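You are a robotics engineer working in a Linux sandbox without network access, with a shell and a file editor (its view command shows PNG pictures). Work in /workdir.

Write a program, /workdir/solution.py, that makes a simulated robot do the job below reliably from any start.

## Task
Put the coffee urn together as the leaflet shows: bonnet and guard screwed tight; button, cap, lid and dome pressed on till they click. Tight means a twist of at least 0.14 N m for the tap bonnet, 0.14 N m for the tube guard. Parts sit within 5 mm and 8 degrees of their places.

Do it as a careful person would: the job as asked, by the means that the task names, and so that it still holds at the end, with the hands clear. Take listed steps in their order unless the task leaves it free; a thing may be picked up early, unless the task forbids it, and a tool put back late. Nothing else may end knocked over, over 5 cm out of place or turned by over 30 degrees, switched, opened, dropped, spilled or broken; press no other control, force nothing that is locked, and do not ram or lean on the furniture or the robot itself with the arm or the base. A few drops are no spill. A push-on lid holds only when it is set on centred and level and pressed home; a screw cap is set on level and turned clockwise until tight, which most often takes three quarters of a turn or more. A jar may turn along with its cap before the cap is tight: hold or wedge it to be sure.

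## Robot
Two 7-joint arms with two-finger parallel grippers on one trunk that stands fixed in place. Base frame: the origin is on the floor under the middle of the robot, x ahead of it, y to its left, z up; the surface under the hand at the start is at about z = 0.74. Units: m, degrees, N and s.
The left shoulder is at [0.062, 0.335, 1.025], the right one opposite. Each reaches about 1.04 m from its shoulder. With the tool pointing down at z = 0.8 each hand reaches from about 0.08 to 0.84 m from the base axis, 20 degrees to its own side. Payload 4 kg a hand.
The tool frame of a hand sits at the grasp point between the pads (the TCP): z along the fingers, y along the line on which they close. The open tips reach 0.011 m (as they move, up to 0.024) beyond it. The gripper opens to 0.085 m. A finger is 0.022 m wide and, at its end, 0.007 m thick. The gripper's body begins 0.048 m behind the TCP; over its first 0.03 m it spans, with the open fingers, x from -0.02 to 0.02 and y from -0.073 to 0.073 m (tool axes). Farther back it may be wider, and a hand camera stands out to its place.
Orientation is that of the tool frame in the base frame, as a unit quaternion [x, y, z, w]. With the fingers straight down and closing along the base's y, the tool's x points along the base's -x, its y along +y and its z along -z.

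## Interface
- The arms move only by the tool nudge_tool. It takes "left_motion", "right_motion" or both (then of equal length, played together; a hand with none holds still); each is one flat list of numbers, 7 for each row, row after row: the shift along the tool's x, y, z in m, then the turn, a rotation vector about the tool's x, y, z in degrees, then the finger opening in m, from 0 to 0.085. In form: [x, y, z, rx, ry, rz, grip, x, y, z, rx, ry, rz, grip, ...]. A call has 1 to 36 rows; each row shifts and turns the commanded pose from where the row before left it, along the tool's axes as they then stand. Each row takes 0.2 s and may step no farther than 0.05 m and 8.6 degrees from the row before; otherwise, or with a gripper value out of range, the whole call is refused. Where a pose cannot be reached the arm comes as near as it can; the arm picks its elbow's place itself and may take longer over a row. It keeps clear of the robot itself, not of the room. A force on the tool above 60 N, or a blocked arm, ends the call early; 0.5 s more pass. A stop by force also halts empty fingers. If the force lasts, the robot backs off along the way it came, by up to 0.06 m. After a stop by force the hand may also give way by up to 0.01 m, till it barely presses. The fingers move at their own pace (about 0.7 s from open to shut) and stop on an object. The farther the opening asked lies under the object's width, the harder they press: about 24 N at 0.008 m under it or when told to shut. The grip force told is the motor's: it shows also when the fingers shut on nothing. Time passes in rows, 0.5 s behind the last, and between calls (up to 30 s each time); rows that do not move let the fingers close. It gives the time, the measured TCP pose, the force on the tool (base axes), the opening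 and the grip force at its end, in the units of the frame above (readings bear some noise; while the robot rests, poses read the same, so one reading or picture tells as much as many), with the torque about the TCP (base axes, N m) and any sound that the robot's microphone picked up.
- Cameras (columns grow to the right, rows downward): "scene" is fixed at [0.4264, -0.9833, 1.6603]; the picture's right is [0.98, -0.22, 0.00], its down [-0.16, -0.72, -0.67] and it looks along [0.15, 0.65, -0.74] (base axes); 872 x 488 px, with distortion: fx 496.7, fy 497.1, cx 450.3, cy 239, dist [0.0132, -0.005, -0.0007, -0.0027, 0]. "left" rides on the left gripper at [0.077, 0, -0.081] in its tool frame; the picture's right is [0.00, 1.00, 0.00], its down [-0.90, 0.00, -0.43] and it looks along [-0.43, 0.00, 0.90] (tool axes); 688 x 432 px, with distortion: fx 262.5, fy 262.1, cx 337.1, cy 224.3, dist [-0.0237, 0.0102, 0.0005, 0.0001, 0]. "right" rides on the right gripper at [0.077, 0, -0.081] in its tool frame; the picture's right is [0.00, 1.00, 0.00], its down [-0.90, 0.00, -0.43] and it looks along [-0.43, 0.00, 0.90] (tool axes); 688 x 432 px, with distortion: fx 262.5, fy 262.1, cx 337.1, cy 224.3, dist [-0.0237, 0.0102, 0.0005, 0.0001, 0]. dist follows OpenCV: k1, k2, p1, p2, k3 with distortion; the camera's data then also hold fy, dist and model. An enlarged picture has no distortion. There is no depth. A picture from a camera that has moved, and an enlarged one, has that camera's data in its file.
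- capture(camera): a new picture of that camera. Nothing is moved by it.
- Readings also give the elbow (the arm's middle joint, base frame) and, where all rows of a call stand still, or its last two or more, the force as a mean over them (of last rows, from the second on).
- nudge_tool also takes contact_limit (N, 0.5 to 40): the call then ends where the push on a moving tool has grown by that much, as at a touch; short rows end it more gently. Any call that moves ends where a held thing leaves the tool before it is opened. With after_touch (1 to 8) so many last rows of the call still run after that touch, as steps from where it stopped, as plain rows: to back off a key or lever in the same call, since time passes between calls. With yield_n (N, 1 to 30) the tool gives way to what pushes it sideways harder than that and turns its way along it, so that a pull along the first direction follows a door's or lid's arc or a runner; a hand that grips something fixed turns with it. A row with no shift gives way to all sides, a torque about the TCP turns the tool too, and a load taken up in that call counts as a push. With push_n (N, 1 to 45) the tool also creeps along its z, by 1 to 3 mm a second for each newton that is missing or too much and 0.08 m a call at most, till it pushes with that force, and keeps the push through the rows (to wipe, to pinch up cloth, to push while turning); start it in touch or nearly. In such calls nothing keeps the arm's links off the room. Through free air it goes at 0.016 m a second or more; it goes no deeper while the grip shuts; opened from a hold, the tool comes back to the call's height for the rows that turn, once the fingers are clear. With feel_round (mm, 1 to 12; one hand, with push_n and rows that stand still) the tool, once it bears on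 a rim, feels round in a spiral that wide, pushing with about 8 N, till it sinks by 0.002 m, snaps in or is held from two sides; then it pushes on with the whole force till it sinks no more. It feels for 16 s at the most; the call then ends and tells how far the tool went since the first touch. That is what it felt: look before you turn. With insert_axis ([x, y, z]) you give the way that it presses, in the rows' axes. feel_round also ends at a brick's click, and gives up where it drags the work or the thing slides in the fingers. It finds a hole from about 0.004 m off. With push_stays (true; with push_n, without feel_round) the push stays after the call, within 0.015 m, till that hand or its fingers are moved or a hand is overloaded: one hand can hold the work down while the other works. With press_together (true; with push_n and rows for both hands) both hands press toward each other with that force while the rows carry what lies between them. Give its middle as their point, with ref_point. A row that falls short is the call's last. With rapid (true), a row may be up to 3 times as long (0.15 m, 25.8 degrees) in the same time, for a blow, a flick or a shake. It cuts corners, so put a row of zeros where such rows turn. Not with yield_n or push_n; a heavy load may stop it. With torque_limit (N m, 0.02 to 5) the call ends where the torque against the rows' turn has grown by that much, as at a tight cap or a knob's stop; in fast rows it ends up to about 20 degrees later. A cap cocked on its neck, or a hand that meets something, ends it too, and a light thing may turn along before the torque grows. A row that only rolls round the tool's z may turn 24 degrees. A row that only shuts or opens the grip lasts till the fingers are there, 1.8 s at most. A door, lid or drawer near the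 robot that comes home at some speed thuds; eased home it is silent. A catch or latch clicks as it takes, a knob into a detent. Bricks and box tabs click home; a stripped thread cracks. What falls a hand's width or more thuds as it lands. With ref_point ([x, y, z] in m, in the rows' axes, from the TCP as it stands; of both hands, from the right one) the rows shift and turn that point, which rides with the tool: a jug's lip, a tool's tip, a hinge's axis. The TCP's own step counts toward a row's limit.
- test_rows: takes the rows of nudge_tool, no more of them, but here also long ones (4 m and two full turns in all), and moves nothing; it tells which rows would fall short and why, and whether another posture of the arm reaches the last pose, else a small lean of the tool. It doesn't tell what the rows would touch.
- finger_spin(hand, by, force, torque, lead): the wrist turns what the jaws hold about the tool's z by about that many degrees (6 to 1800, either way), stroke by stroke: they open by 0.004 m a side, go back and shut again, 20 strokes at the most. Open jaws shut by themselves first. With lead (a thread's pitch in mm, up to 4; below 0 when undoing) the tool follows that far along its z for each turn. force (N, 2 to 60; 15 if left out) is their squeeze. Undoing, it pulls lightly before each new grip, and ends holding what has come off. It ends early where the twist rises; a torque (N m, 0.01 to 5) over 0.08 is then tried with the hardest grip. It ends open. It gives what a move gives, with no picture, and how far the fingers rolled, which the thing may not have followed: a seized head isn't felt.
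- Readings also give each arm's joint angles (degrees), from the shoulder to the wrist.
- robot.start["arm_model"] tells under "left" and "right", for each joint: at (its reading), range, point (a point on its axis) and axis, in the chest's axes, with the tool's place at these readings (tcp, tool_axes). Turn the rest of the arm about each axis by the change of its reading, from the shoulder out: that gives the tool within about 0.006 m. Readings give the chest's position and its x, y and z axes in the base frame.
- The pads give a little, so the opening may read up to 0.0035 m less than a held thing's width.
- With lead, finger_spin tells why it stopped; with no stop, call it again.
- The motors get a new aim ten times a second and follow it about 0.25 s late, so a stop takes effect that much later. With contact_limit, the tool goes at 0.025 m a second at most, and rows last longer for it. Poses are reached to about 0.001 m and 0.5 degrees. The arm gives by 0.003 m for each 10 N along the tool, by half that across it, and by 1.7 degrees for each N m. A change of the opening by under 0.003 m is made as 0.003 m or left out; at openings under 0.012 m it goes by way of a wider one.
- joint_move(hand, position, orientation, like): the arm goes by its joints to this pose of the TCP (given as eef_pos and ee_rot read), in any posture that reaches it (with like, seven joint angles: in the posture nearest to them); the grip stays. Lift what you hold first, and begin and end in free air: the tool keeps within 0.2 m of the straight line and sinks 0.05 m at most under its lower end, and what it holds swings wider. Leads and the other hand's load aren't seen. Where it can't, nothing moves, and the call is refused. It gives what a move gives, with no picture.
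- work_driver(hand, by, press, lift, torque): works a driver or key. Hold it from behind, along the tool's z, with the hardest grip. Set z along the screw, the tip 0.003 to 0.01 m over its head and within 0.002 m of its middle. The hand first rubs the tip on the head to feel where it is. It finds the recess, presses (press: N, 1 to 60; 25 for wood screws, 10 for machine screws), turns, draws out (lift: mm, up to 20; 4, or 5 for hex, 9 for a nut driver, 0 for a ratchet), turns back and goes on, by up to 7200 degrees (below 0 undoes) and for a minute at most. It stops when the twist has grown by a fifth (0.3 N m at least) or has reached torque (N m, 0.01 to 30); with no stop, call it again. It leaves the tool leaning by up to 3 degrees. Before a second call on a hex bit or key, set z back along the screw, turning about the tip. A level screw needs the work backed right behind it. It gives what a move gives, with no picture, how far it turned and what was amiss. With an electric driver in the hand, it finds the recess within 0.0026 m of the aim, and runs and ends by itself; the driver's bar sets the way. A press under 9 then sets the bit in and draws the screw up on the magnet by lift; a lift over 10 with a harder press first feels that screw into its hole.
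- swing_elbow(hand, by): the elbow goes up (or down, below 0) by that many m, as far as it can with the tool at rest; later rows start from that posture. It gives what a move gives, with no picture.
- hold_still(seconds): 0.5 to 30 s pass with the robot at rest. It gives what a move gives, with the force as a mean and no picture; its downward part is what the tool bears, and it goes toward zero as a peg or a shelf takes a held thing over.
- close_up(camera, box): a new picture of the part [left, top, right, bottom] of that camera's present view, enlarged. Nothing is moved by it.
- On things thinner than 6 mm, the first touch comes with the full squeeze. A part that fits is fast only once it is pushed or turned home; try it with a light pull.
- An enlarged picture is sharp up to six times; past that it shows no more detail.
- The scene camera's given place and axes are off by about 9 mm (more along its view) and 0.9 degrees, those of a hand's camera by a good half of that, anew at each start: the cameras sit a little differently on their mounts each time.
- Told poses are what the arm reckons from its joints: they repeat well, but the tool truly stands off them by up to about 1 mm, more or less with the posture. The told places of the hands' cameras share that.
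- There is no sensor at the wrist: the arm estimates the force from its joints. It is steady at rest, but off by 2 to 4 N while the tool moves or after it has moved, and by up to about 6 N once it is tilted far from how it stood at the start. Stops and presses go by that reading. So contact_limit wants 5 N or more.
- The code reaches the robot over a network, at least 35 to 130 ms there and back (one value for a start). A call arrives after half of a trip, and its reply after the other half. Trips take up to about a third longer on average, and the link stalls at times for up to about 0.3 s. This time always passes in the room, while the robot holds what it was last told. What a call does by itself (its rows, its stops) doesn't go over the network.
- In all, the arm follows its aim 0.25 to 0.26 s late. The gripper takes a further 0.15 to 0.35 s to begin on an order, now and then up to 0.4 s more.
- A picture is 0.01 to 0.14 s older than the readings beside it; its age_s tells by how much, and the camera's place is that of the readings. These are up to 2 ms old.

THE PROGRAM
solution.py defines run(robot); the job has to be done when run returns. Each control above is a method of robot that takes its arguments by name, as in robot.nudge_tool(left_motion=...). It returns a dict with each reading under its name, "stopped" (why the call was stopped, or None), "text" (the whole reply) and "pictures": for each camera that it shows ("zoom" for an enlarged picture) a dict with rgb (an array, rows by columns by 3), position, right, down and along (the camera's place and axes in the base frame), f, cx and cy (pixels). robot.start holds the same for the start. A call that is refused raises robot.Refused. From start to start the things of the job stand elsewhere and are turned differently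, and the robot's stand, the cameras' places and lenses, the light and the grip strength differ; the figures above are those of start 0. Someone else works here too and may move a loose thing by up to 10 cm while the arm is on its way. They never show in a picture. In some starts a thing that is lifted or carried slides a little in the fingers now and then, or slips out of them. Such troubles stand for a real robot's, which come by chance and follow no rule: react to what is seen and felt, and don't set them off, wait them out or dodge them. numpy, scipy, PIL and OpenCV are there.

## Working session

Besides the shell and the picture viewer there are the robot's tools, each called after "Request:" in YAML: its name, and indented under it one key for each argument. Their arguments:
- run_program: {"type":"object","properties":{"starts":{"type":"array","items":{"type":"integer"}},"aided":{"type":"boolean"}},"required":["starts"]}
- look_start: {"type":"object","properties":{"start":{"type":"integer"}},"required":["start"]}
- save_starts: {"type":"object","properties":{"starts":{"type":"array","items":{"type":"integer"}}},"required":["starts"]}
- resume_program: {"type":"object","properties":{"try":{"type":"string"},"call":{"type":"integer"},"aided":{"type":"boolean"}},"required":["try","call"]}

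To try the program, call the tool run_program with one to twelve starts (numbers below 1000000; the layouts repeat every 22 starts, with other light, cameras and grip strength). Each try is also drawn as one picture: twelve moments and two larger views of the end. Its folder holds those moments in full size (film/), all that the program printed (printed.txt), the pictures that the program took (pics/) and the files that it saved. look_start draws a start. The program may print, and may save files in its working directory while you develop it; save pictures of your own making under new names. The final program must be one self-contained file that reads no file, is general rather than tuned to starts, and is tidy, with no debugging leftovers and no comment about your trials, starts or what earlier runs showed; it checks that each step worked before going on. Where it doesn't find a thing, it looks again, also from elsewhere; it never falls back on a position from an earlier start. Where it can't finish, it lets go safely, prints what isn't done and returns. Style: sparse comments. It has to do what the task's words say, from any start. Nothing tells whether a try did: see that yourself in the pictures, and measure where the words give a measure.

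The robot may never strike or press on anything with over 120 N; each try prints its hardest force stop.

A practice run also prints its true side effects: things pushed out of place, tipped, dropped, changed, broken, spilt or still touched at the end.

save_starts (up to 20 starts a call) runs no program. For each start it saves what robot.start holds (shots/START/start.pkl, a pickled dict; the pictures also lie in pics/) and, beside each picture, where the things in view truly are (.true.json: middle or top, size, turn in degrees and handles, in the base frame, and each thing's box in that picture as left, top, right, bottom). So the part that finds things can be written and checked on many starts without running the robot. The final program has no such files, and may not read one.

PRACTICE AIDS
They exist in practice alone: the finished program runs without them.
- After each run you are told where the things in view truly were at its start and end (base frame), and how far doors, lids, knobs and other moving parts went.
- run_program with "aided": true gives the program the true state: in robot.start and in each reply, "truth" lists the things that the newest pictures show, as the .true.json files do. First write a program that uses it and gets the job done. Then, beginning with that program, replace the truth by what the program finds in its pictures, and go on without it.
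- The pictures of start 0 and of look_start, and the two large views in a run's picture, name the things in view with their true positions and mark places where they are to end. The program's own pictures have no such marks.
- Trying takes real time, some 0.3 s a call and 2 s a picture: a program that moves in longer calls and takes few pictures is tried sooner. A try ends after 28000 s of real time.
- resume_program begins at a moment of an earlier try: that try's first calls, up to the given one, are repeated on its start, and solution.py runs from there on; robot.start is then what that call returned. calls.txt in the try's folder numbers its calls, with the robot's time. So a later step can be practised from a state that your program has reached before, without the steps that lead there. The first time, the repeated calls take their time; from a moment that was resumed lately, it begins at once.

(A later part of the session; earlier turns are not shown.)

```bash
cd /workdir && cat src/c_vision.py
```

```text
# ---------------------------------------------------------------- vision

# Centre and spread of log(R/G), log(B/G) and log(G), each relative to the table's.
COLOURS = {
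    'table': [(0, 0, -0.2), (0.05, 0.07, 0.9)],
    'steel': [(0.18, 0.14, 0.2), (0.055, 0.15, 0.9)],
    'black': [(0.16, 0.14, -1.7), (0.14, 0.22, 1.0)],
    'paper': [(0.2, 0.04, 0.3), (0.07, 0.13, 0.7)],
    'red': [(1.2, 0.05, -0.7), (0.55, 0.25, 1.2)],
    'orange': [(0.58, -0.8, -0.1), (0.09, 0.45, 0.8)],
    'gold': [(0.36, -1.1, -0.4), (0.1, 0.6, 1.3)],
    'wood': [(0.37, -0.22, -0.2), (0.08, 0.14, 0.8)],
    'blue': [(-0.03, 0.2, 0), (0.07, 0.08, 0.7)],
}
SLIDE, SPIN = np.eye(6)[:2], np.eye(6)[5:]
SHADE = {name: index for index, name in enumerate(COLOURS)}


class View:
    """A picture from a hand's camera, or the prospect of one when rgb is None."""

    def __init__(self, arm, lens, position, axes, opening, rgb=None):
        self.arm, self.rgb, self.told = arm, rgb, (lens['position'], lens['axes'])
        self.f, self.middle, self.size = lens['f'], np.array([lens['cx'], lens['cy']]) - 0.5, lens['size']
        self.remount()
        self.open = np.zeros(self.size[::-1], np.uint8)
        self.open[4:-4, 4:-4] = 1
        margin = 1.2 * MM if arm.calibrated else 7 * MM
        for low, high in hand_boxes(opening)[:14]:
            self.cover(position + grid(*zip(low - margin, high + margin)) @ axes.T)

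    def remount(self):
        position, axes = self.told
        self.eye, self.axes = position + axes @ self.arm.mount[:3], axes @ turn(self.arm.mount[3:])

    def project(self, points):
        seen = (points - self.eye) @ self.axes
        return self.f * seen[..., :2] / np.maximum(seen[..., 2:], 0.005) + self.middle

    def cover(self, points):
        corners = np.int32(np.clip(self.project(points), -20000, 20000))
        cv2.fillConvexPoly(self.open, cv2.convexHull(corners), 0)

    def pixels(self, points):
        spots = np.clip(self.project(points) + 0.5, 0, np.array(self.size) - 1).astype(np.int32)
        return spots[..., 1], spots[..., 0]

    def scale(self, point):
        """Metres per pixel."""
        return max((point - self.eye) @ self.axes[:, 2], 0.03) / self.f

    @cached_property
    def shades(self):
        """For each of the colours, how well each pixel matches it."""
        light = np.log(cv2.GaussianBlur(self.rgb.astype(np.float32), (0, 0), 0.7) + 4)
        hue = np.dstack([light[..., 0] - light[..., 1], light[..., 2] - light[..., 1], light[..., 1]])
        green = (hue[..., 0] < -0.05) & (hue[..., 1] < -0.1) & (hue[..., 2] > 4)
        hue -= np.median(hue[green], 0) if green.mean() > 0.02 else np.float32([-0.14, -0.23, 5])
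        misfit = [np.maximum.reduce([np.abs(channel - m) / s for channel, m, s in zip(cv2.split(hue), *colour)])
                  for colour in COLOURS.values()]
        return np.exp(-2 * np.maximum(np.array(misfit) - 0.8, 0) ** 2).astype(np.float16)

    @cached_property
    def slopes(self):
        lab = cv2.cvtColor(self.rgb.astype(np.float32) / 255, cv2.COLOR_RGB2Lab) * np.float32([1, 1.5, 1.5])
        lab = cv2.GaussianBlur(lab, (0, 0), 0.9)
        return cv2.Sobel(lab, -1, 1, 0) / 8, cv2.Sobel(lab, -1, 0, 1) / 8

    @cached_property
    def grain(self):
        """The direction of edges, as doubled angles, whatever their strength."""
        x, y = self.slopes
        xx, xy, yy = (x * x).sum(2), (x * y).sum(2), (y * y).sum(2)
        return cv2.GaussianBlur(np.dstack([xx - yy, 2 * xy]) / (xx + yy + 2)[..., None], (0, 0), 1.3)

    def outline(self, things, others=(), spacing=5):
        """The visible edge points of things, their image normals, and the share that is visible."""
        step = spacing * self.scale(things[0].centre)
        points, tangents, own = [], [], 0
        for thing in things:
            p, t = thing.outline(self.eye, step)
            keep = np.ones(len(p), bool)
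            for other in things:
                if other is not thing:
                    keep &= ~other.hides(p + unit(self.eye - p) * MM, self.eye)
            points.append(p[keep])
            tangents.append(t[keep])
        points, tangents = np.vstack(points), np.vstack(tangents)
        keep = self.open[self.pixels(points)] > 0
        sight = unit(things[0].centre - self.eye)
        for other in others:
            if norm(np.cross(other.centre - self.eye, sight)) < other.extent + things[0].extent:
                keep &= ~other.hides(points + unit(self.eye - points) * MM, self.eye)
        points, tangents = points[keep], tangents[keep]
        along = unit(self.project(points + tangents * 1e-4) - self.project(points))
        return points, along[:, ::-1] * [1, -1], keep.mean()

    def edges(self, spots, normals, window):
        """The offset to the likeliest edge along each normal, in pixels, and its weight."""
        steps = np.arange(-window - 0.5, window + 0.6, 0.5)
        line = np.float32(spots[:, None] + normals[:, None] * steps[:, None])
        x, y = (cv2.remap(s, line, None, cv2.INTER_CUBIC, borderMode=cv2.BORDER_REPLICATE) for s in self.slopes)
        nx, ny = normals[:, None, :1], normals[:, None, 1:]
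        across, along = norm(x * nx + y * ny), norm(x * ny - y * nx)[:, 1:-1]
        before, peak, after = across[:, :-2], across[:, 1:-1], across[:, 2:]
        merit = (peak > before) * (peak >= after) * (peak > 2 * along) * (peak > 0.6) * peak / (peak + 3)
        best = np.arange(len(spots)), (merit * np.exp(-(steps[1:-1] / window) ** 2)).argmax(1)
        before, peak, after = before[best], peak[best], after[best]
        offset = steps[1:-1][best[1]] + 0.25 * (before - after) / np.minimum(before - 2 * peak + after, -1e-9)
        return np.where(merit[best] > 0, offset, 0), (merit[best] > 0) * peak / (peak + 1.5)

    def likely_shifts(self, points, normals, reach, count):
        """Image shifts, within reach, that lay an outline on edges of the right direction; and how well."""
        radius = max(2, int(reach / self.scale(points.mean(0))))
        steps = np.arange(-radius, radius + 1, 1 + radius // 35)
        shifts, thin = grid(steps, steps), slice(None, None, 1 + len(points) // 200)
        nx, ny = normals[thin].T
        grain = cv2.remap(self.grain, np.float32(self.project(points[thin]) + shifts[:, None]), None, cv2.INTER_LINEAR)
        score = np.float32((grain[..., 0] * (nx * nx - ny * ny) + grain[..., 1] * 2 * nx * ny).mean(1))
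        peaks = np.flatnonzero(score == cv2.dilate(score.reshape(len(steps), -1), np.ones((5, 5))).ravel())
        return shifts[peaks[np.argsort(-score[peaks])[:count]]], score.max()

    def pull(self, points, normals):
        """How far each point's image moves along its normal per metre that the point moves."""
        seen = (points - self.eye) @ self.axes
        inward = -(normals * seen[:, :2]).sum(1) / seen[:, 2]
        return np.c_[normals, inward] @ self.axes.T * self.f / seen[:, 2:]


def robust_solve(slopes, offsets, weights, drift, tolerance):
    """A step, in units of each unknown's prior spread, that outliers do not sway."""
    step, w = np.zeros(len(drift)), weights
    for _ in range(6):
        step = np.linalg.solve(slopes.T @ (slopes * w[:, None]) + np.eye(len(drift)), slopes.T @ (offsets * w) - drift)
        w = weights / (1 + ((offsets - slopes @ step) / tolerance) ** 2)
    return step


def fit(view, things, freedom, others=(), reach=0.0, pivot=None):
    """Copies of things, moved together onto the picture's edges, and the quality of that fit.

    Each row of freedom is a shift and a turn about the pivot, as large as its expected spread.
    """
    freedom, pivot = np.array(freedom, float), things[0].centre if pivot is None else pivot
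    points, normals, _ = view.outline(things, others)
    if len(points) < 12:
        return things, 0.0
    size = view.scale(things[0].centre)
    tolerance = 0.5 + 0.15 * MM / size

    def moved(amount):
        motion = amount @ freedom
        return [thing.turned(pivot, motion[3:], motion[:3]) for thing in things]

    def slopes(p, n):
        pull = view.pull(p, n)
        return np.c_[pull, np.cross(p - pivot, pull)] @ freedom.T

    starts = [np.zeros(len(freedom))]
    for shift in view.likely_shifts(points, normals, reach, 3)[0] if reach else ():
        weights = np.full(len(points), 20 / len(points))
        starts.append(robust_solve(slopes(points, normals), normals @ shift, weights, starts[0], 10))
    best = things, 0.0
    for amount in starts:
        for window in (5, 4, 3, 2, 2):
            p, n, _ = view.outline(moved(amount), others)
            if len(p) < max(12, len(points) / 3):
                break
            offsets, weights = view.edges(view.project(p), n, window)
            quality = (weights * np.exp(-(offsets / (1.5 * tolerance)) ** 2)).mean()
            weights = weights * 20 / len(p) / tolerance ** 2
            amount = amount + robust_solve(slopes(p, n), offsets, weights, amount, tolerance)
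        else:
            if quality > best[1] + 0.01:
                best = moved(amount), quality
    return best


def best_fit(view, guesses, freedom, others, reach, pivot=None):
    """The best fit that any of the ten likeliest guesses at one thing leads to."""
    def promise(guess):
        points, normals, _ = view.outline([guess], others)
        return view.likely_shifts(points, normals, reach, 1)[1] if len(points) > 11 else -1

    fits = [fit(view, [guess], freedom, others, reach, pivot) for guess in sorted(guesses, key=promise)[-10:]]
    (thing,), quality = max(fits, key=lambda result: result[1])
    return thing, quality


def calibrate(arms, views, things):
    """Adjusts the cameras' mounts and the things' places so that all views agree."""
    spread = np.r_[np.tile([4 * MM] * 3 + [0.008] * 3, len(arms)), [10 * MM] * 2 * len(things)]
    drift = np.zeros(len(spread))
    for window in (None, None, 3, 2.5, 2, 2):
        slopes, offsets, weights = [], [], []
        for view, (index, thing) in product(views, enumerate(things)):
            if not view.open[view.pixels(thing.centre)]:
                continue
            points, normals, share = view.outline([thing], spacing=3)
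            if share < 0.7 or len(points) < 12:
                continue
            if window:
                offset, weight = view.edges(view.project(points), normals, window)
            else:
                reach = 0.005 if drift.any() else 0.013
                offset, weight = normals @ view.likely_shifts(points, normals, reach, 1)[0][0], np.ones(len(points))
            pull, slope = view.pull(points, normals), np.zeros((len(points), len(spread)))
            camera, own = 6 * arms.index(view.arm), 6 * len(arms) + 2 * index
            slope[:, camera:camera + 3] = -pull @ view.axes
            slope[:, camera + 3:camera + 6] = -np.cross(points - view.eye, pull) @ view.axes
            slope[:, own:own + 2] = pull[:, :2]
            slopes.append(slope * spread)
            offsets.append(offset)
            weights.append(weight * 12 / len(points))
        if not slopes:
            raise Setback('the parts are not to be seen')
        step = robust_solve(np.vstack(slopes), np.concatenate(offsets), np.concatenate(weights), drift,
                            0.6 if window else 1.5)
        drift += step
        change = step * spread
        for arm, motion in zip(arms, change[:6 * len(arms)].reshape(-1, 6)):
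            arm.mount, arm.calibrated = arm.mount + motion, True
        for thing, motion in zip(things, change[6 * len(arms):].reshape(-1, 2)):
            thing.base = thing.base + np.r_[motion, 0]
        for view in views:
            view.remount()


def colour_match(views, points, colour):
    """The mean match to a colour of each set of points, over the views that show them."""
    total, count = 0, 3.0
    for view in views:
        rows, columns = view.pixels(points)
        shown = view.open[rows, columns]
        total = total + (view.shades[SHADE[colour], rows, columns] * shown).sum(-1, dtype=np.float32)
        count = count + shown.sum(-1)
    return total / count


def likeness(view, shape, axis, bases):
    """How much the picture looks like the shape, alone on the table, at each base; and if it is in view."""
    axes = axes_along(axis)
    toward = unit(view.eye - bases - axis * shape.height / 2)
    points, normals = (v @ axes.T for v in shape.surface(90))
    facing = toward @ normals.T
    weight = np.maximum(facing, 0)
    if shape.colour == 'steel':
        weight *= np.where(2 * facing * normals[:, 2] > toward[:, 2:], 1, 0.15)  # else it mirrors the table
    rows, columns = view.pixels(bases[:, None] + points)
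    shown = weight * view.open[rows, columns]
    inside = (shown * view.shades[SHADE[shape.colour], rows, columns]).sum(1) / (shown.sum(1) + 1e-6)
    visible = shown.sum(1) > 0.7 * weight.sum(1)
    points, normals = (v @ axes.T for v in shape.halo(2 * MM + 1.5 * view.scale(bases.mean(0))))
    rows, columns = view.pixels(bases[:, None] + points)
    shown = np.exp(-(toward @ normals.T / 0.25) ** 2) * view.open[rows, columns]
    around = np.maximum(view.shades[0, rows, columns], 0.4 * (1 - view.shades[SHADE[shape.colour], rows, columns]))
    return inside * ((shown * around).sum(1) / (shown.sum(1) + 1e-6)) ** 2, visible


def edge_match(views, thing, slack):
    """The mean match of a thing's outline to the edges near it, over the views that show it."""
    scores = []
    for view in views:
        if view.open[view.pixels(thing.centre)]:
            points, normals, share = view.outline([thing], spacing=3)
            if share > 0.6 and len(points) > 11:
                scores.append(max(0, view.likely_shifts(points, normals, slack, 1)[1]))
    return sum(scores) / (len(scores) + 0.5)


def scan(views, shape, leans, area, slack, known=(), lift=0.0):
    """The best guesses at where the shape stands or lies in an area, as (score, thing)."""
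    step = np.clip(shape.radius / 5, 3 * MM, 6 * MM)
    xs, ys = np.arange(area[0], area[1], step), np.arange(area[2], area[3], step)
    cells = grid(xs, ys, [TABLE + lift])
    anchor = shape.surface(60)[0][:, 2].mean()

    def widened(values, by):
        kernel = np.ones((2 * int(by / step + 0.5) + 1,) * 2, np.uint8)
        return cv2.dilate(np.float32(values).reshape(len(xs), -1), kernel).ravel()

    vacant = np.all([thing.distance(cells + UP * 3 * MM) > shape.radius / 2 for thing in known], 0)
    guesses = []
    for lean in leans:
        centres = cells + UP * (shape.rest(lean) + anchor * np.cos(np.radians(lean)))
        hint = widened(colour_match(views, centres[:, None], shape.colour), slack + shape.radius / 2) * vacant
        seeds = np.argsort(-hint)[:min(4000, (hint > 0.08).sum())]
        for yaw in range(0, 360, 15 if shape.height > 0.04 else 30) if 0 < lean < 180 else (0,):
            axis = leaning(yaw, lean)
            bases, total, count = centres - axis * anchor, 0, np.full(len(cells), 0.7)
            for view in views:
                some = seeds[view.open[view.pixels(centres[seeds])] > 0]
                if len(some):
                    score, shown = np.zeros(len(cells)), np.zeros(len(cells), bool)
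                    score[some], shown[some] = likeness(view, shape, axis, bases[some])
                    total = total + (0.7 * widened(score * shown, slack) + 0.3 * score) * shown
                    count += shown
            score = total / count
            for _ in range(4):
                best = score.argmax()
                guesses.append((score[best], Thing(shape, bases[best], axis)))
                score[norm(cells - cells[best]) < shape.radius + 0.015] = 0
    guesses = sorted(guesses, key=lambda guess: -guess[0])[:8 + 8 * len(leans)]
    guesses = [(score * edge_match(views, thing, slack + step), thing) for score, thing in guesses if score > 0.05]
    return sorted(guesses, key=lambda guess: -guess[0])


def find_table(views):
    """The table's top as (near, far, right, left)."""
    xs, ys = np.arange(0.2, 1.3, 0.005), np.arange(-1.1, 0.9, 0.005)
    cells = np.c_[grid(xs, ys), np.full(len(xs) * len(ys), TABLE)]
    green = np.uint8(colour_match(views, cells[:, None], 'table') > 0.2).reshape(len(xs), -1)
    _, labels, sizes, _ = cv2.connectedComponentsWithStats(cv2.morphologyEx(green, cv2.MORPH_OPEN, np.ones((7, 7))))
    if len(sizes) < 2:
        raise Setback('the table is not in view')
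    top = cells[labels.ravel() == 1 + sizes[1:, cv2.CC_STAT_AREA].argmax()]
    return np.percentile(top[:, :2], [0.5, 99.5], axis=0).T.ravel()


def find_urn(views, area, inside):
    """The urn's foot, from its black base, the colour inside it and its rim."""
    feet = grid(np.arange(area[0] + 0.06, area[1] - 0.06, 0.005), np.arange(area[2], area[3], 0.005), [TABLE])
    ring = heading(np.arange(0, 360, 15.0))
    dark = (colour_match(views, feet[:, None] + ring[::3] * 0.065 + UP * 0.02, 'black')
            * colour_match(views, feet[:, None] + ring[::3] * 0.055 + UP * 0.205, inside))
    keep = np.argsort(-dark)[:3000]
    feet, score, count = feet[keep], 0, 20.0
    for view in views:
        rim = feet[:, None] + ring * 0.07 + UP * 0.205
        along = unit(view.project(rim + np.cross(UP, ring) * 1e-4) - view.project(rim))
        rows, columns = view.pixels(rim)
        grain, shown = cv2.GaussianBlur(view.grain, (0, 0), 4)[rows, columns], view.open[rows, columns]
        match = grain[..., 0] * (along[..., 1] ** 2 - along[..., 0] ** 2) - grain[..., 1] * 2 * along.prod(-1)
        score, count = score + (match * shown).sum(1), count + shown.sum(1)
    score = score / count * np.sqrt(dark[keep])
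    if score.max() < 0.08:
        raise Setback('the urn is not to be seen')
    return feet[score.argmax()]


def tap_bearing(views, foot, tops):
    """The bearing of the tap, from the handles, the pipe and the topmost thing at each site on the pipe."""
    yaws = np.arange(0.0, 360)
    ahead, side = heading(yaws)[:, None], heading(yaws + 90)[:, None]
    pad = grid([-0.013, 0, 0.013], [-0.097, -0.085, 0.085, 0.097])
    score = colour_match(views, foot + ahead * pad[:, :1] + side * pad[:, 1:] + UP * 0.168, 'black')
    score += colour_match(views, foot + ahead * np.linspace(0.13, 0.18, 8)[:, None] + UP * 0.087, 'steel')
    for site, top in tops.items():
        ring = heading(np.arange(0, 360, 60.0)) * 0.005 + UP * (top.base[2] - TABLE + top.shape.height - 0.006)
        score += colour_match(views, foot + ahead * SITES[site] + ring, top.shape.colour)
    return yaws[score.argmax()]


def find_leaflet(views, area):
    """The leaflet, from paper just inside its face's edges and table just outside them."""
    across, up = np.linspace(-1, 1, 7) * (Leaflet.WIDTH / 2 - 0.012), np.linspace(0.01, 0.2, 5)
    face = np.array([(z * Leaflet.SLOPE, y, z) for y in across for z in up if z < 0.02 or abs(y) > 0.19])
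    beside = np.array([(-0.012, y, 0) for y in across] + [(0.012, y, 0) for y in across[[0, -1]] * 1.12] * 2)
    best = 0, None
    feet = grid(np.arange(area[0] + 0.2, area[1] - 0.12, 0.012), np.arange(area[2], area[3], 0.012), [TABLE])
    feet = feet[colour_match(views, feet[:, None] + face[face[:, 1] == 0] + [0.02, 0, 0.035], 'paper') > 0.15]
    for yaw in range(-60, 61, 4) if len(feet) else ():
        axes = turn(UP * np.radians(yaw))
        score = (colour_match(views, feet[:, None] + face @ axes.T, 'paper')
                 * colour_match(views, feet[:, None] + beside @ axes.T, 'table'))
        if score.max() > best[0]:
            best = score.max(), Leaflet(feet[score.argmax()], yaw)
    if not best[0]:
        raise Setback('the leaflet is not to be seen')
    return best[1]
```

```bash
cd /workdir && cat src/d_arm.py src/e_plan.py
```

```text
# ---------------------------------------------------------------- the arms

class Arm:
    """One arm with its camera. pose is measured and aim is commanded; load is a held part in the tool frame."""

    def __init__(self, robot, side):
        self.robot, self.side, self.sign = robot, side, 1 if side == 'left' else -1
        self.shoulder = np.array([0.062, 0.335 * self.sign, 1.025])
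        self.park = np.array([0.43, 0.375 * self.sign - 0.045, 1.12, 0, 0])
        self.mount, self.calibrated = np.zeros(6), False
        self.opening, self.part, self.load, self.clicked = 0.085, None, None, False
        self.read(robot.start)
        self.aim, self.aim_axes = self.pose, self.axes
        self.lens = self.lens_of(robot.capture(camera=side)['pictures'][side])
        self.lens.update(position=(self.lens['position'] - self.position) @ self.axes,
                         axes=self.axes.T @ self.lens['axes'])

    def call(self, control, **arguments):
        reply = getattr(self.robot, control)(**arguments)
        self.read(reply)
        self.clicked |= re.search(r'heard:.*(snap|click)', reply['text']) is not None
        return reply

    def read(self, reply):
        self.position, self.force, self.torque, self.elbow, self.width, self.joints = (
            np.array(reply[f'{self.side}_{name}'])
            for name in ('eef_pos', 'wrist_force', 'torque', 'elbow', 'gripper_width', 'joint angles'))
        self.axes = Rotation.from_quat(reply[f'{self.side}_ee_rot']).as_matrix()
        wound = bearing(self.position - self.shoulder) - self.sign * self.joints[6]
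        yaw = wound + wrap(bearing(self.axes[:, 1]) + 90 - wound)
        self.pose = np.r_[self.position, yaw, np.degrees(np.arctan2(self.axes[2, 0], -self.axes[2, 2]))]

    def high_elbow(self, wrists):
        span, along = norm(wrists - self.shoulder)[..., None], unit(wrists - self.shoulder)
        out = np.minimum((span ** 2 + UPPER_ARM ** 2 - FOREARM ** 2) / (2 * span), UPPER_ARM)
        return self.shoulder + along * out + unit(UP - along * along[..., 2:]) * np.sqrt(UPPER_ARM ** 2 - out ** 2)

    def strain(self, poses):
        """How near each pose is to the arm's limits: up to 0 is easy, 1 is at the limit."""
        _, side, along = np.moveaxis(frames(poses), -1, 0)
        wrists = poses[..., :3] - along * WRIST
        forearm, azimuth = unit(wrists - self.high_elbow(wrists)), bearing(wrists - self.shoulder)
        hinge = unit(np.cross(along, forearm))
        bend = np.degrees(np.arccos((forearm * along).sum(-1)))
        twist = np.degrees(np.arctan2((np.cross(side, hinge) * along).sum(-1), (side * hinge).sum(-1)))
        twist = poses[..., 3] - azimuth + wrap(twist - poses[..., 3] + azimuth)
        span, out = norm(wrists - self.shoulder), norm((wrists - self.shoulder)[..., :2])
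        return np.maximum.reduce([(span - 0.66) / 0.058, (0.37 - out) / 0.1, (bend - 95) / 13, (45 - bend) / 25,
                                  (np.abs(twist) - 110) / 40, (np.abs(azimuth) - 60) / 30])

    def follow(self, poses, **options):
        """Moves the aim through the poses; tells whether nothing stopped it."""
        for first in range(0, len(poses), 36):
            path = np.vstack([self.aim, poses[first:first + 36]])
            axes = np.concatenate([[self.aim_axes], frames(path[1:])])
            shifts = np.einsum('ni,nij->nj', np.diff(path[:, :3], axis=0), axes[:-1])
            turns = Rotation.from_matrix(axes[:-1].transpose(0, 2, 1) @ axes[1:]).as_rotvec(degrees=True)
            rows = np.c_[shifts, turns, np.full(len(shifts), self.opening)].ravel().tolist()
            stopped = self.call('nudge_tool', **{f'{self.side}_motion': rows}, **options)['stopped']
            if stopped and 'contact_limit' not in options:
                self.aim, self.aim_axes = self.pose, self.axes
                return False
            if stopped:
                path = np.vstack([np.linspace(a, b, 20) for a, b in zip(path, path[1:])])
                path = path[[norm((path - self.pose) * [1, 1, 1, 0.003, 0.003]).argmin()]]
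            self.aim, self.aim_axes = path[-1], frames(path[-1])
            if stopped:
                return False
        return True

    def go(self, pose, step=0.02, **options):
        return self.follow(between(self.aim, pose, step, 7), **options)

    def reaim(self):
        """In free air the tool stands at its aim, so a gap between them is an error of bookkeeping."""
        if norm(self.aim[:3] - self.position) > 2 * MM or np.abs(self.aim_axes - self.axes).max() > 0.012:
            self.aim, self.aim_axes = self.pose, self.axes

    def settle(self, pose, within=0.4 * MM):
        """Goes exactly to a pose close by. The arm ignores tiny steps, so each trim comes with a hop."""
        point = self.load.base if self.load else UP * FINGERTIP
        if norm(pose - self.aim) > 1e-6:
            self.follow(np.vstack([between(self.aim, shifted(pose, UP * GAP), 0.012, 7), pose]))
        for _ in range(4):
            miss = pose[:3] + frames(pose) @ point - self.position - self.axes @ point
            if norm(miss * [1, 1, 0.4]) < within:
                return
            self.aim = shifted(self.aim, -miss * (0.6 if norm(miss) < 1.2 * MM else 1))
            self.follow(np.vstack([between(self.aim, shifted(pose, UP * GAP), 0.012, 7), pose]))
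        if norm(miss) > 2 * MM:
            raise Setback(f'the {self.side} hand falls short of its place')

    def rise(self, by, step=0.012, **options):
        return self.go(shifted(self.aim, UP * by), step, **options)

    def sink(self, by, step=0.002, force=6):
        """Feels its way down; tells whether it got there untouched."""
        return by <= 0 or self.rise(-by, step, contact_limit=force)

    def grip(self, opening):
        self.opening = float(np.clip(opening, 0, 0.085))
        self.call('nudge_tool', **{f'{self.side}_motion': [0] * 6 + [self.opening]})

    def lift_elbow(self):
        if self.high_elbow(self.position - self.axes[:, 2] * WRIST)[2] - self.elbow[2] > 0.015:
            with suppress(self.robot.Refused):
                self.call('swing_elbow', hand=self.side, by=0.1)

    def untangle(self):
        """With the second joint bent backward, the first works against its stop; high up, this swaps them round."""
        if self.joints[1] < 0 and self.position[2] > TABLE + 0.3:
            like = np.r_[wrap(self.joints[:3] * [1, -1, 1] + [180, 0, 180]), self.joints[3:]]
            with suppress(self.robot.Refused):
                self.call('joint_move', hand=self.side, position=self.position.tolist(), like=like.tolist(),
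                          orientation=Rotation.from_matrix(self.axes).as_quat().tolist())
                self.aim, self.aim_axes = self.pose, self.axes

    @property
    def holding(self):
        return self.width > self.opening + 2 * MM

    def hold(self, thing):
        self.load = Thing(thing.shape, (thing.base - self.position) @ self.axes, thing.axis @ self.axes)

    def carried(self, pose=None):
        position, axes = (self.position, self.axes) if pose is None else (pose[:3], frames(pose))
        return Thing(self.load.shape, position + axes @ self.load.base, axes @ self.load.axis)

    def placing(self, place, yaws):
        """The poses, one for each yaw, that bring the load to a thing's place."""
        yaws, pitch = np.atleast_1d(yaws), np.degrees(np.arctan2(self.load.axis[0], -self.load.axis[2]))
        poses = np.c_[np.zeros((len(yaws), 3)), yaws, wrap(pitch - stance(place, yaws))]
        poses[:, :3] = place.base - frames(poses) @ self.load.base
        return poses

    @staticmethod
    def lens_of(picture):
        axes = Rotation.from_matrix(np.array([picture[k] for k in ('right', 'down', 'along')]).T).as_matrix()
        return dict(position=np.array(picture['position']), axes=axes, size=picture['rgb'].shape[1::-1],
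                    f=picture['f'], cx=picture['cx'], cy=picture['cy'])

    def prospect(self, pose):
        axes = frames(pose)
        lens = dict(self.lens, position=pose[:3] + axes @ self.lens['position'], axes=axes @ self.lens['axes'])
        return View(self, lens, pose[:3], axes, self.width)

    def bearings(self, thing):
        """The hand's yaws that suit a grip on the thing."""
        azimuth = bearing(thing.centre - self.shoulder)
        along = wrap(bearing(thing.axis) + np.array([0, 180]) - azimuth)
        return azimuth + (along if thing.lies else np.arange(-150, 151, 15))

    def photograph(self, things=(), margin=0.012):
        """A picture, enlarged to the things if there are any."""
        middle = half = size = np.array(self.lens['size']) / 2
        if things:
            view = self.prospect(self.pose)
            spots = view.project(np.vstack([thing.hull() for thing in things]))
            need = np.ptp(spots, axis=0) / 2 + margin / view.scale(things[0].centre)
            half = size * np.clip((need / size).max(), 1 / 6, 1)
            middle = np.clip((spots.min(0) + spots.max(0)) / 2, half, 2 * size - half)
        box = np.clip(np.r_[middle - half, middle + half], 0, np.tile(2 * size, 2))
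        picture = self.robot.close_up(camera=self.side, box=box.tolist())['pictures']['zoom']
        return View(self, self.lens_of(picture), self.position, self.axes, self.width, picture['rgb'])


# ---------------------------------------------------------------- planning

class Bench:
    """What is known of the table and the things on it, and the moves that this leaves open."""

    def __init__(self, robot):
        self.arms, self.parts = [Arm(robot, 'left'), Arm(robot, 'right')], parts_list()
        self.area = np.array([0.3, 1.0, -0.7, 0.48])
        self.foot = self.yaw = self.leaflet = self.holder = None
        self.mounts, self.trim = {name: Thing(shape, UP * TABLE) for name, shape in MOUNTS.items()}, []
        self.random = np.random.default_rng(1)

    def site(self, name, height=TABLE):
        return np.r_[(self.foot + heading(self.yaw) * SITES[name])[:2], height]

    def berth(self, part, height):
        return Thing(part.shape, self.site(part.site, height))

    def set_urn(self, foot, yaw):
        self.foot, self.yaw = np.r_[foot[:2], TABLE], yaw
        ahead = heading(yaw)
        self.mounts = {name: Thing(shape, self.site(name)) for name, shape in MOUNTS.items()}
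        self.trim = [Thing(PIPE, self.foot + ahead * 0.07 + UP * 0.087, ahead),
                     *(Thing(HANDLE, self.foot + heading(yaw + side) * 0.08) for side in (-90, 90))]
        for part in self.parts:
            if part.fitted:
                part.base, part.axis = self.site(part.site, part.base[2]), UP

    def stack(self, site):
        return [self.mounts[site]] + [part for part in self.parts if part.fitted and part.site == site]

    def solids(self, *without):
        things = [*self.mounts.values(), *self.trim] if self.foot is not None else []
        things += [self.holder] * (self.holder is not None) + [part for part in self.parts if part.base is not None]
        return [thing for thing in things if not any(thing is other for other in without)]

    def inset(self, points):
        """How far inside the table's edges each point lies."""
        x, y = points[..., 0], points[..., 1]
        return np.minimum.reduce([x - self.area[0], self.area[1] - x, y - self.area[2], self.area[3] - y])

    def clearance(self, arm, poses, opening, load=None, without=None):
        """For each pose, the gap that the hand and its load keep to everything else."""
        own = hand_points(round(float(opening), 3))
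        margin = np.interp(-own[:, 2], [0, 0.06, 0.17], [0, 0.005, 0.015])
        if load:
            skin = load.base + load.shape.surface(200)[0] @ axes_along(load.axis).T
            own, margin = np.vstack([own, skin]), np.r_[margin, np.zeros(len(skin))]
        points = (np.float32(poses[:, None, :3]) + np.float32(own) @ np.float32(frames(poses)).mT).reshape(-1, 3)
        x, y, z = points.T.copy()
        gaps = np.minimum.reduce([0.6 * (z - TABLE), self.area[1] - x, self.area[3] - y])
        other = self.arms[arm is self.arms[0]]
        for thing in filter(None, [*self.solids(without), self.leaflet,
                                   Thing(PARKED_HAND, other.park[:3] - UP * 0.03)]):
            (cx, cy, cz), reach = thing.centre.tolist(), float(thing.extent) + 0.04
            near = np.flatnonzero((np.abs(x - cx) < reach) & (np.abs(y - cy) < reach) & (z < cz + reach))
            gaps[near] = np.minimum(gaps[near], thing.distance(points[near]))
        return np.minimum((gaps.reshape(len(poses), len(own)) - margin).min(1), 0.04)

    def headroom(self, arm, poses):
        """The clearance in transit, which also keeps a load over the table and off the open urn."""
        gaps = self.clearance(arm, poses, max(arm.opening, arm.width), arm.load)
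        if arm.load:
            centres = poses[:, :3] + frames(poses) @ arm.load.centre
            gaps = np.minimum(gaps, self.inset(centres) + 0.02)
            if arm.part.site != 'well':
                gaps = np.minimum(gaps, norm((centres - self.foot)[:, :2]) - 0.07)
        return gaps

    def route(self, arm, goal):
        """Waypoints to the goal: the shortest free way through a random map of poses."""
        ends = np.array([arm.pose, goal])
        room, strain = self.headroom(arm, ends), max(1, arm.strain(ends).max() + 0.1)

        def free(poses):
            away = norm(poses[:, None, :3] - ends[:, :3])
            need = np.minimum((room - 0.0015 - 0.2 * np.abs(room) + 0.2 * np.maximum(away - 0.02, 0)).min(1), 0.023)
            return (arm.strain(poses) < strain) & (self.headroom(arm, poses) > need)

        if free(between(*ends, 0.012, 5)).all():
            return [goal]
        for count in (200, 600):
            nodes = ends[0] + self.random.uniform(0, 1, (count, 1)) * (ends[1] - ends[0])
            nodes += self.random.normal(0, 1, nodes.shape) * [0.09, 0.09, 0, 30, 12] * (count / 200) ** 0.4
            nodes[:, 2] = self.random.uniform(TABLE + 0.1, TABLE + 0.42, count)
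            nodes = np.vstack([*(shifted(ends, UP * h) for h in (0.03, 0.06, 0.1, 0.16, 0.24)), nodes])
            nodes = np.vstack([ends, nodes[(np.abs(nodes[:, 4]) < 60) & free(nodes)]])
            apart = nodes[:, None] - nodes
            lengths, checked = np.hypot(norm(apart[..., :3]), norm(apart[..., 3:]) / 250) + 0.02, set()
            for _ in range(count * 2):
                total, before = dijkstra(lengths, indices=1, return_predecessors=True)
                if np.isinf(total[0]):
                    break
                path = [0]
                while path[-1] != 1:
                    path.append(before[path[-1]])
                for a, b in set(zip(path, path[1:])) - checked:
                    if not free(between(nodes[a], nodes[b], 0.012, 5)).all():
                        lengths[a, b] = lengths[b, a] = 0
                        break
                    checked.add((a, b))
                else:
                    return nodes[path[1:]]
        raise Setback(f'the {arm.side} hand finds no free way')

    def descents(self, arm, poses, rise, opening, without=None):
        """The cost of coming down on each pose from this far above; infinite where that fails."""
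        rise = np.broadcast_to(rise, len(poses))[:, None] * [0, 0, 1, 0, 0]
        strain = np.maximum(arm.strain(poses), arm.strain(poses + rise))
        gaps = np.where((strain < 1) & (poses[:, 4] > -52) & (poses[:, 4] < 64), 0.04, 0)
        for share in (0, 0.3, 0.65, 1):
            ok = gaps > 1.2 * MM
            gaps[ok] = np.minimum(gaps[ok], self.clearance(arm, (poses + rise * share)[ok], opening, without=without))
        twist = poses[:, 3] - bearing(poses[:, :3] - arm.shoulder)
        cost = (np.where(poses[:, 4] > 0, poses[:, 4] / 35, poses[:, 4] / 25) ** 2 + (twist / 170) ** 2
                + 1.5 * np.maximum(strain, 0) ** 2 + 2 * np.exp(-gaps / 0.004)
                + (np.maximum(-arm.sign * poses[:, 1] - 0.05, 0) / 0.12) ** 2)
        return np.where(gaps > 1.2 * MM, cost, np.inf)

    def grasps(self, arm, part, thing, rise=None):
        """For each pitch of the part in the hand, the best (cost, pose) to grip it in the thing's place."""
        poses = grid([0], [0], [0], arm.bearings(thing), np.arange(-50, 61, 10))
        pitches = wrap(poses[:, 4] + 90 * np.round(stance(thing, poses[:, 3]) / 90))
        poses = part.gripping(thing, poses)
        rise = self.hover_height(thing, poses) if rise is None else rise
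        costs = self.descents(arm, poses, rise, part.width + 0.012, part) + 3 * (np.abs(pitches) > 90)
        order = np.argsort(-costs)
        return {int(pitches[i]): (costs[i], poses[i]) for i in order if np.isfinite(costs[i])}

    @staticmethod
    def hover_height(thing, poses):
        tips = poses[..., 2] - FINGERTIP * np.cos(np.radians(poses[..., 4]))
        return np.maximum(thing.hull()[:, 2].max() + 0.025 - tips, 0.04)

    def rests(self, part, lying):
        """Ways for the part to stand, or also to lie, at free places that are handy for the arms."""
        cells = grid(np.arange(*self.area[:2], 0.02), np.arange(*self.area[2:], 0.02), [TABLE + 0.01])
        room = self.inset(cells) - 0.02
        for thing in self.solids(part):
            room = np.minimum(room, norm((cells - thing.centre)[:, :2]) - thing.shape.radius
                              - thing.lies * thing.shape.height / 2)
        room = np.minimum(room, self.leaflet.distance(cells)) - max(part.shape.radius, part.shape.height / 3)
        spans = np.array([norm((cells - arm.shoulder)[:, :2]) for arm in self.arms])
        merit = np.minimum(room, 0.06) * 4 - np.abs(spans - 0.48).min(0) - 0.2 * spans.max(0)
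        merit[room < 0.015] = -np.inf
        found = []
        while len(found) < 5 and np.isfinite(merit.max()):
            found.append(cells[merit.argmax()] - UP * 0.01)
            merit[norm(cells - found[-1]) < 0.1] = -np.inf
        poses = [(0, 0)] * part.stands + [(yaw, part.lying) for yaw in range(0, 360, 45) if lying and part.lying]
        return [resting(part.shape, spot, *pose) for spot in found for pose in poses]

    def plan(self, part):
        """The first carry of the cheapest way to the urn: arm, grip pose, the place to set down and its pose."""
        places = [part, self.berth(part, part.release)]
        rises = [None, part.clear + 0.015 - part.release]
        options = []
        for relay in (False, True):
            places += self.rests(part, part.lean > 45) if relay else []
            options += [{(arm, pitch): option for arm in self.arms
                         for pitch, option in self.grasps(arm, part, place, (rises + [None])[min(i, 2)]).items()}
                        for i, place in enumerate(places) if i >= len(options)]
            costs, carries = np.zeros((len(places),) * 2), {}
            for (i, here), (j, there) in product(enumerate(options), repeat=2):
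                common = [key for key in here if key in there]
                if common and i != j:
                    key = carries[i, j] = min(common, key=lambda k: here[k][0] + there[k][0])
                    costs[i, j] = 2 + here[key][0] + there[key][0] * (1.5 + there[key][0] if j == 1 else 1)
            total, before = dijkstra(costs.T, indices=1, return_predecessors=True)
            if total[0] < (np.inf if relay else 6):
                stop, key = before[0], carries[0, before[0]]
                return key[0], options[0][key][1], places[stop] if stop > 1 else None, options[stop][key][1]
        raise Setback(f'no hand can bring the {part.name} to the urn')

    def lay_by(self, arm):
        """The easiest place on the table for the load as it is held, and the pose for it."""
        options = []
        for place in self.rests(arm.part, True):
            poses = arm.placing(place, arm.bearings(place))
            costs = self.descents(arm, poses, 0.04, arm.part.width + 0.010) + 3 * place.lies
            options.append((costs.min(), place, poses[costs.argmin()]))
        cost, place, pose = min(options, key=lambda option: option[0], default=(np.inf, None, None))
        if np.isinf(cost):
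            raise Setback(f'there is no room to put the {arm.part.name} down')
        return place, pose

    def approach(self, arm, yaw):
        """The best pose, near this yaw, for the load to hang over its site."""
        part, twists = arm.part, np.arange(-90, 91, 7.5)
        poses, rise = arm.placing(self.berth(part, part.release), yaw + twists), part.clear + 0.015 - part.release
        costs = self.descents(arm, poses, rise, part.width + 0.010) + np.abs(twists) / 400
        if np.isinf(costs.min()):
            raise Setback(f'the hand has no room to fit the {part.name}')
        return shifted(poses[costs.argmin()], UP * rise)

    def lowest(self, arm, part, yaw):
        """How low the load can be brought at its site with room left for the hand."""
        for height in np.arange(part.seat, part.release, 0.004):
            pose = arm.placing(self.berth(part, height), yaw)
            if self.clearance(arm, pose, part.width + 0.010)[0] > GAP:
                return height
        return part.release

    def stroke(self, part):
        """The arm, and the widest clockwise sweep of poses, for screwing a part."""
        best = 0, None, None
        for arm, tilt in product(self.arms, range(0, 50, 5)):
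            yaws = bearing(part.base - arm.shoulder) + np.arange(142.5, -143, -7.5)
            poses = part.gripping(part, grid([0], [0], [0], yaws, [tilt]))
            poses = shifted(poses, UP * (part.seat + 3 * MM - part.base[2]))
            costs = self.descents(arm, poses, 0.03, part.width + 0.012, part)
            for run in np.split(np.arange(len(poses)), np.flatnonzero(np.isinf(costs))):
                run = run[np.isfinite(costs[run])]
                if len(run) > 26:
                    run = run[np.convolve(costs[run], np.ones(26), 'valid').argmin():][:26]
                merit = len(run) / (1 + costs[run].mean()) if len(run) > 4 else 0
                if merit > best[0]:
                    best = merit, arm, poses[run]
        if not best[0]:
            raise Setback(f'no hand has room to turn the {part.name}')
        return best[1:]

    def viewpoint(self, arm, things, poses, costs):
        """Of the poses, the free one that shows most of the things for its cost."""
        free = (arm.strain(poses) < 1) & (self.headroom(arm, poses) > 0.006)
        best, others = (-np.inf, None), self.solids(*things)
        for index in np.flatnonzero(free)[np.argsort(costs[free])][:40]:
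            if 1 - costs[index] > best[0]:
                load = [arm.carried(poses[index])] if arm.load else []
                share = arm.prospect(poses[index]).outline(things, others + load, 3)[2]
                best = max(best, (share - costs[index], poses[index]), key=lambda option: option[0])
        if best[1] is None:
            raise Setback(f'the {arm.side} hand finds no place to look from')
        return best[1]
```

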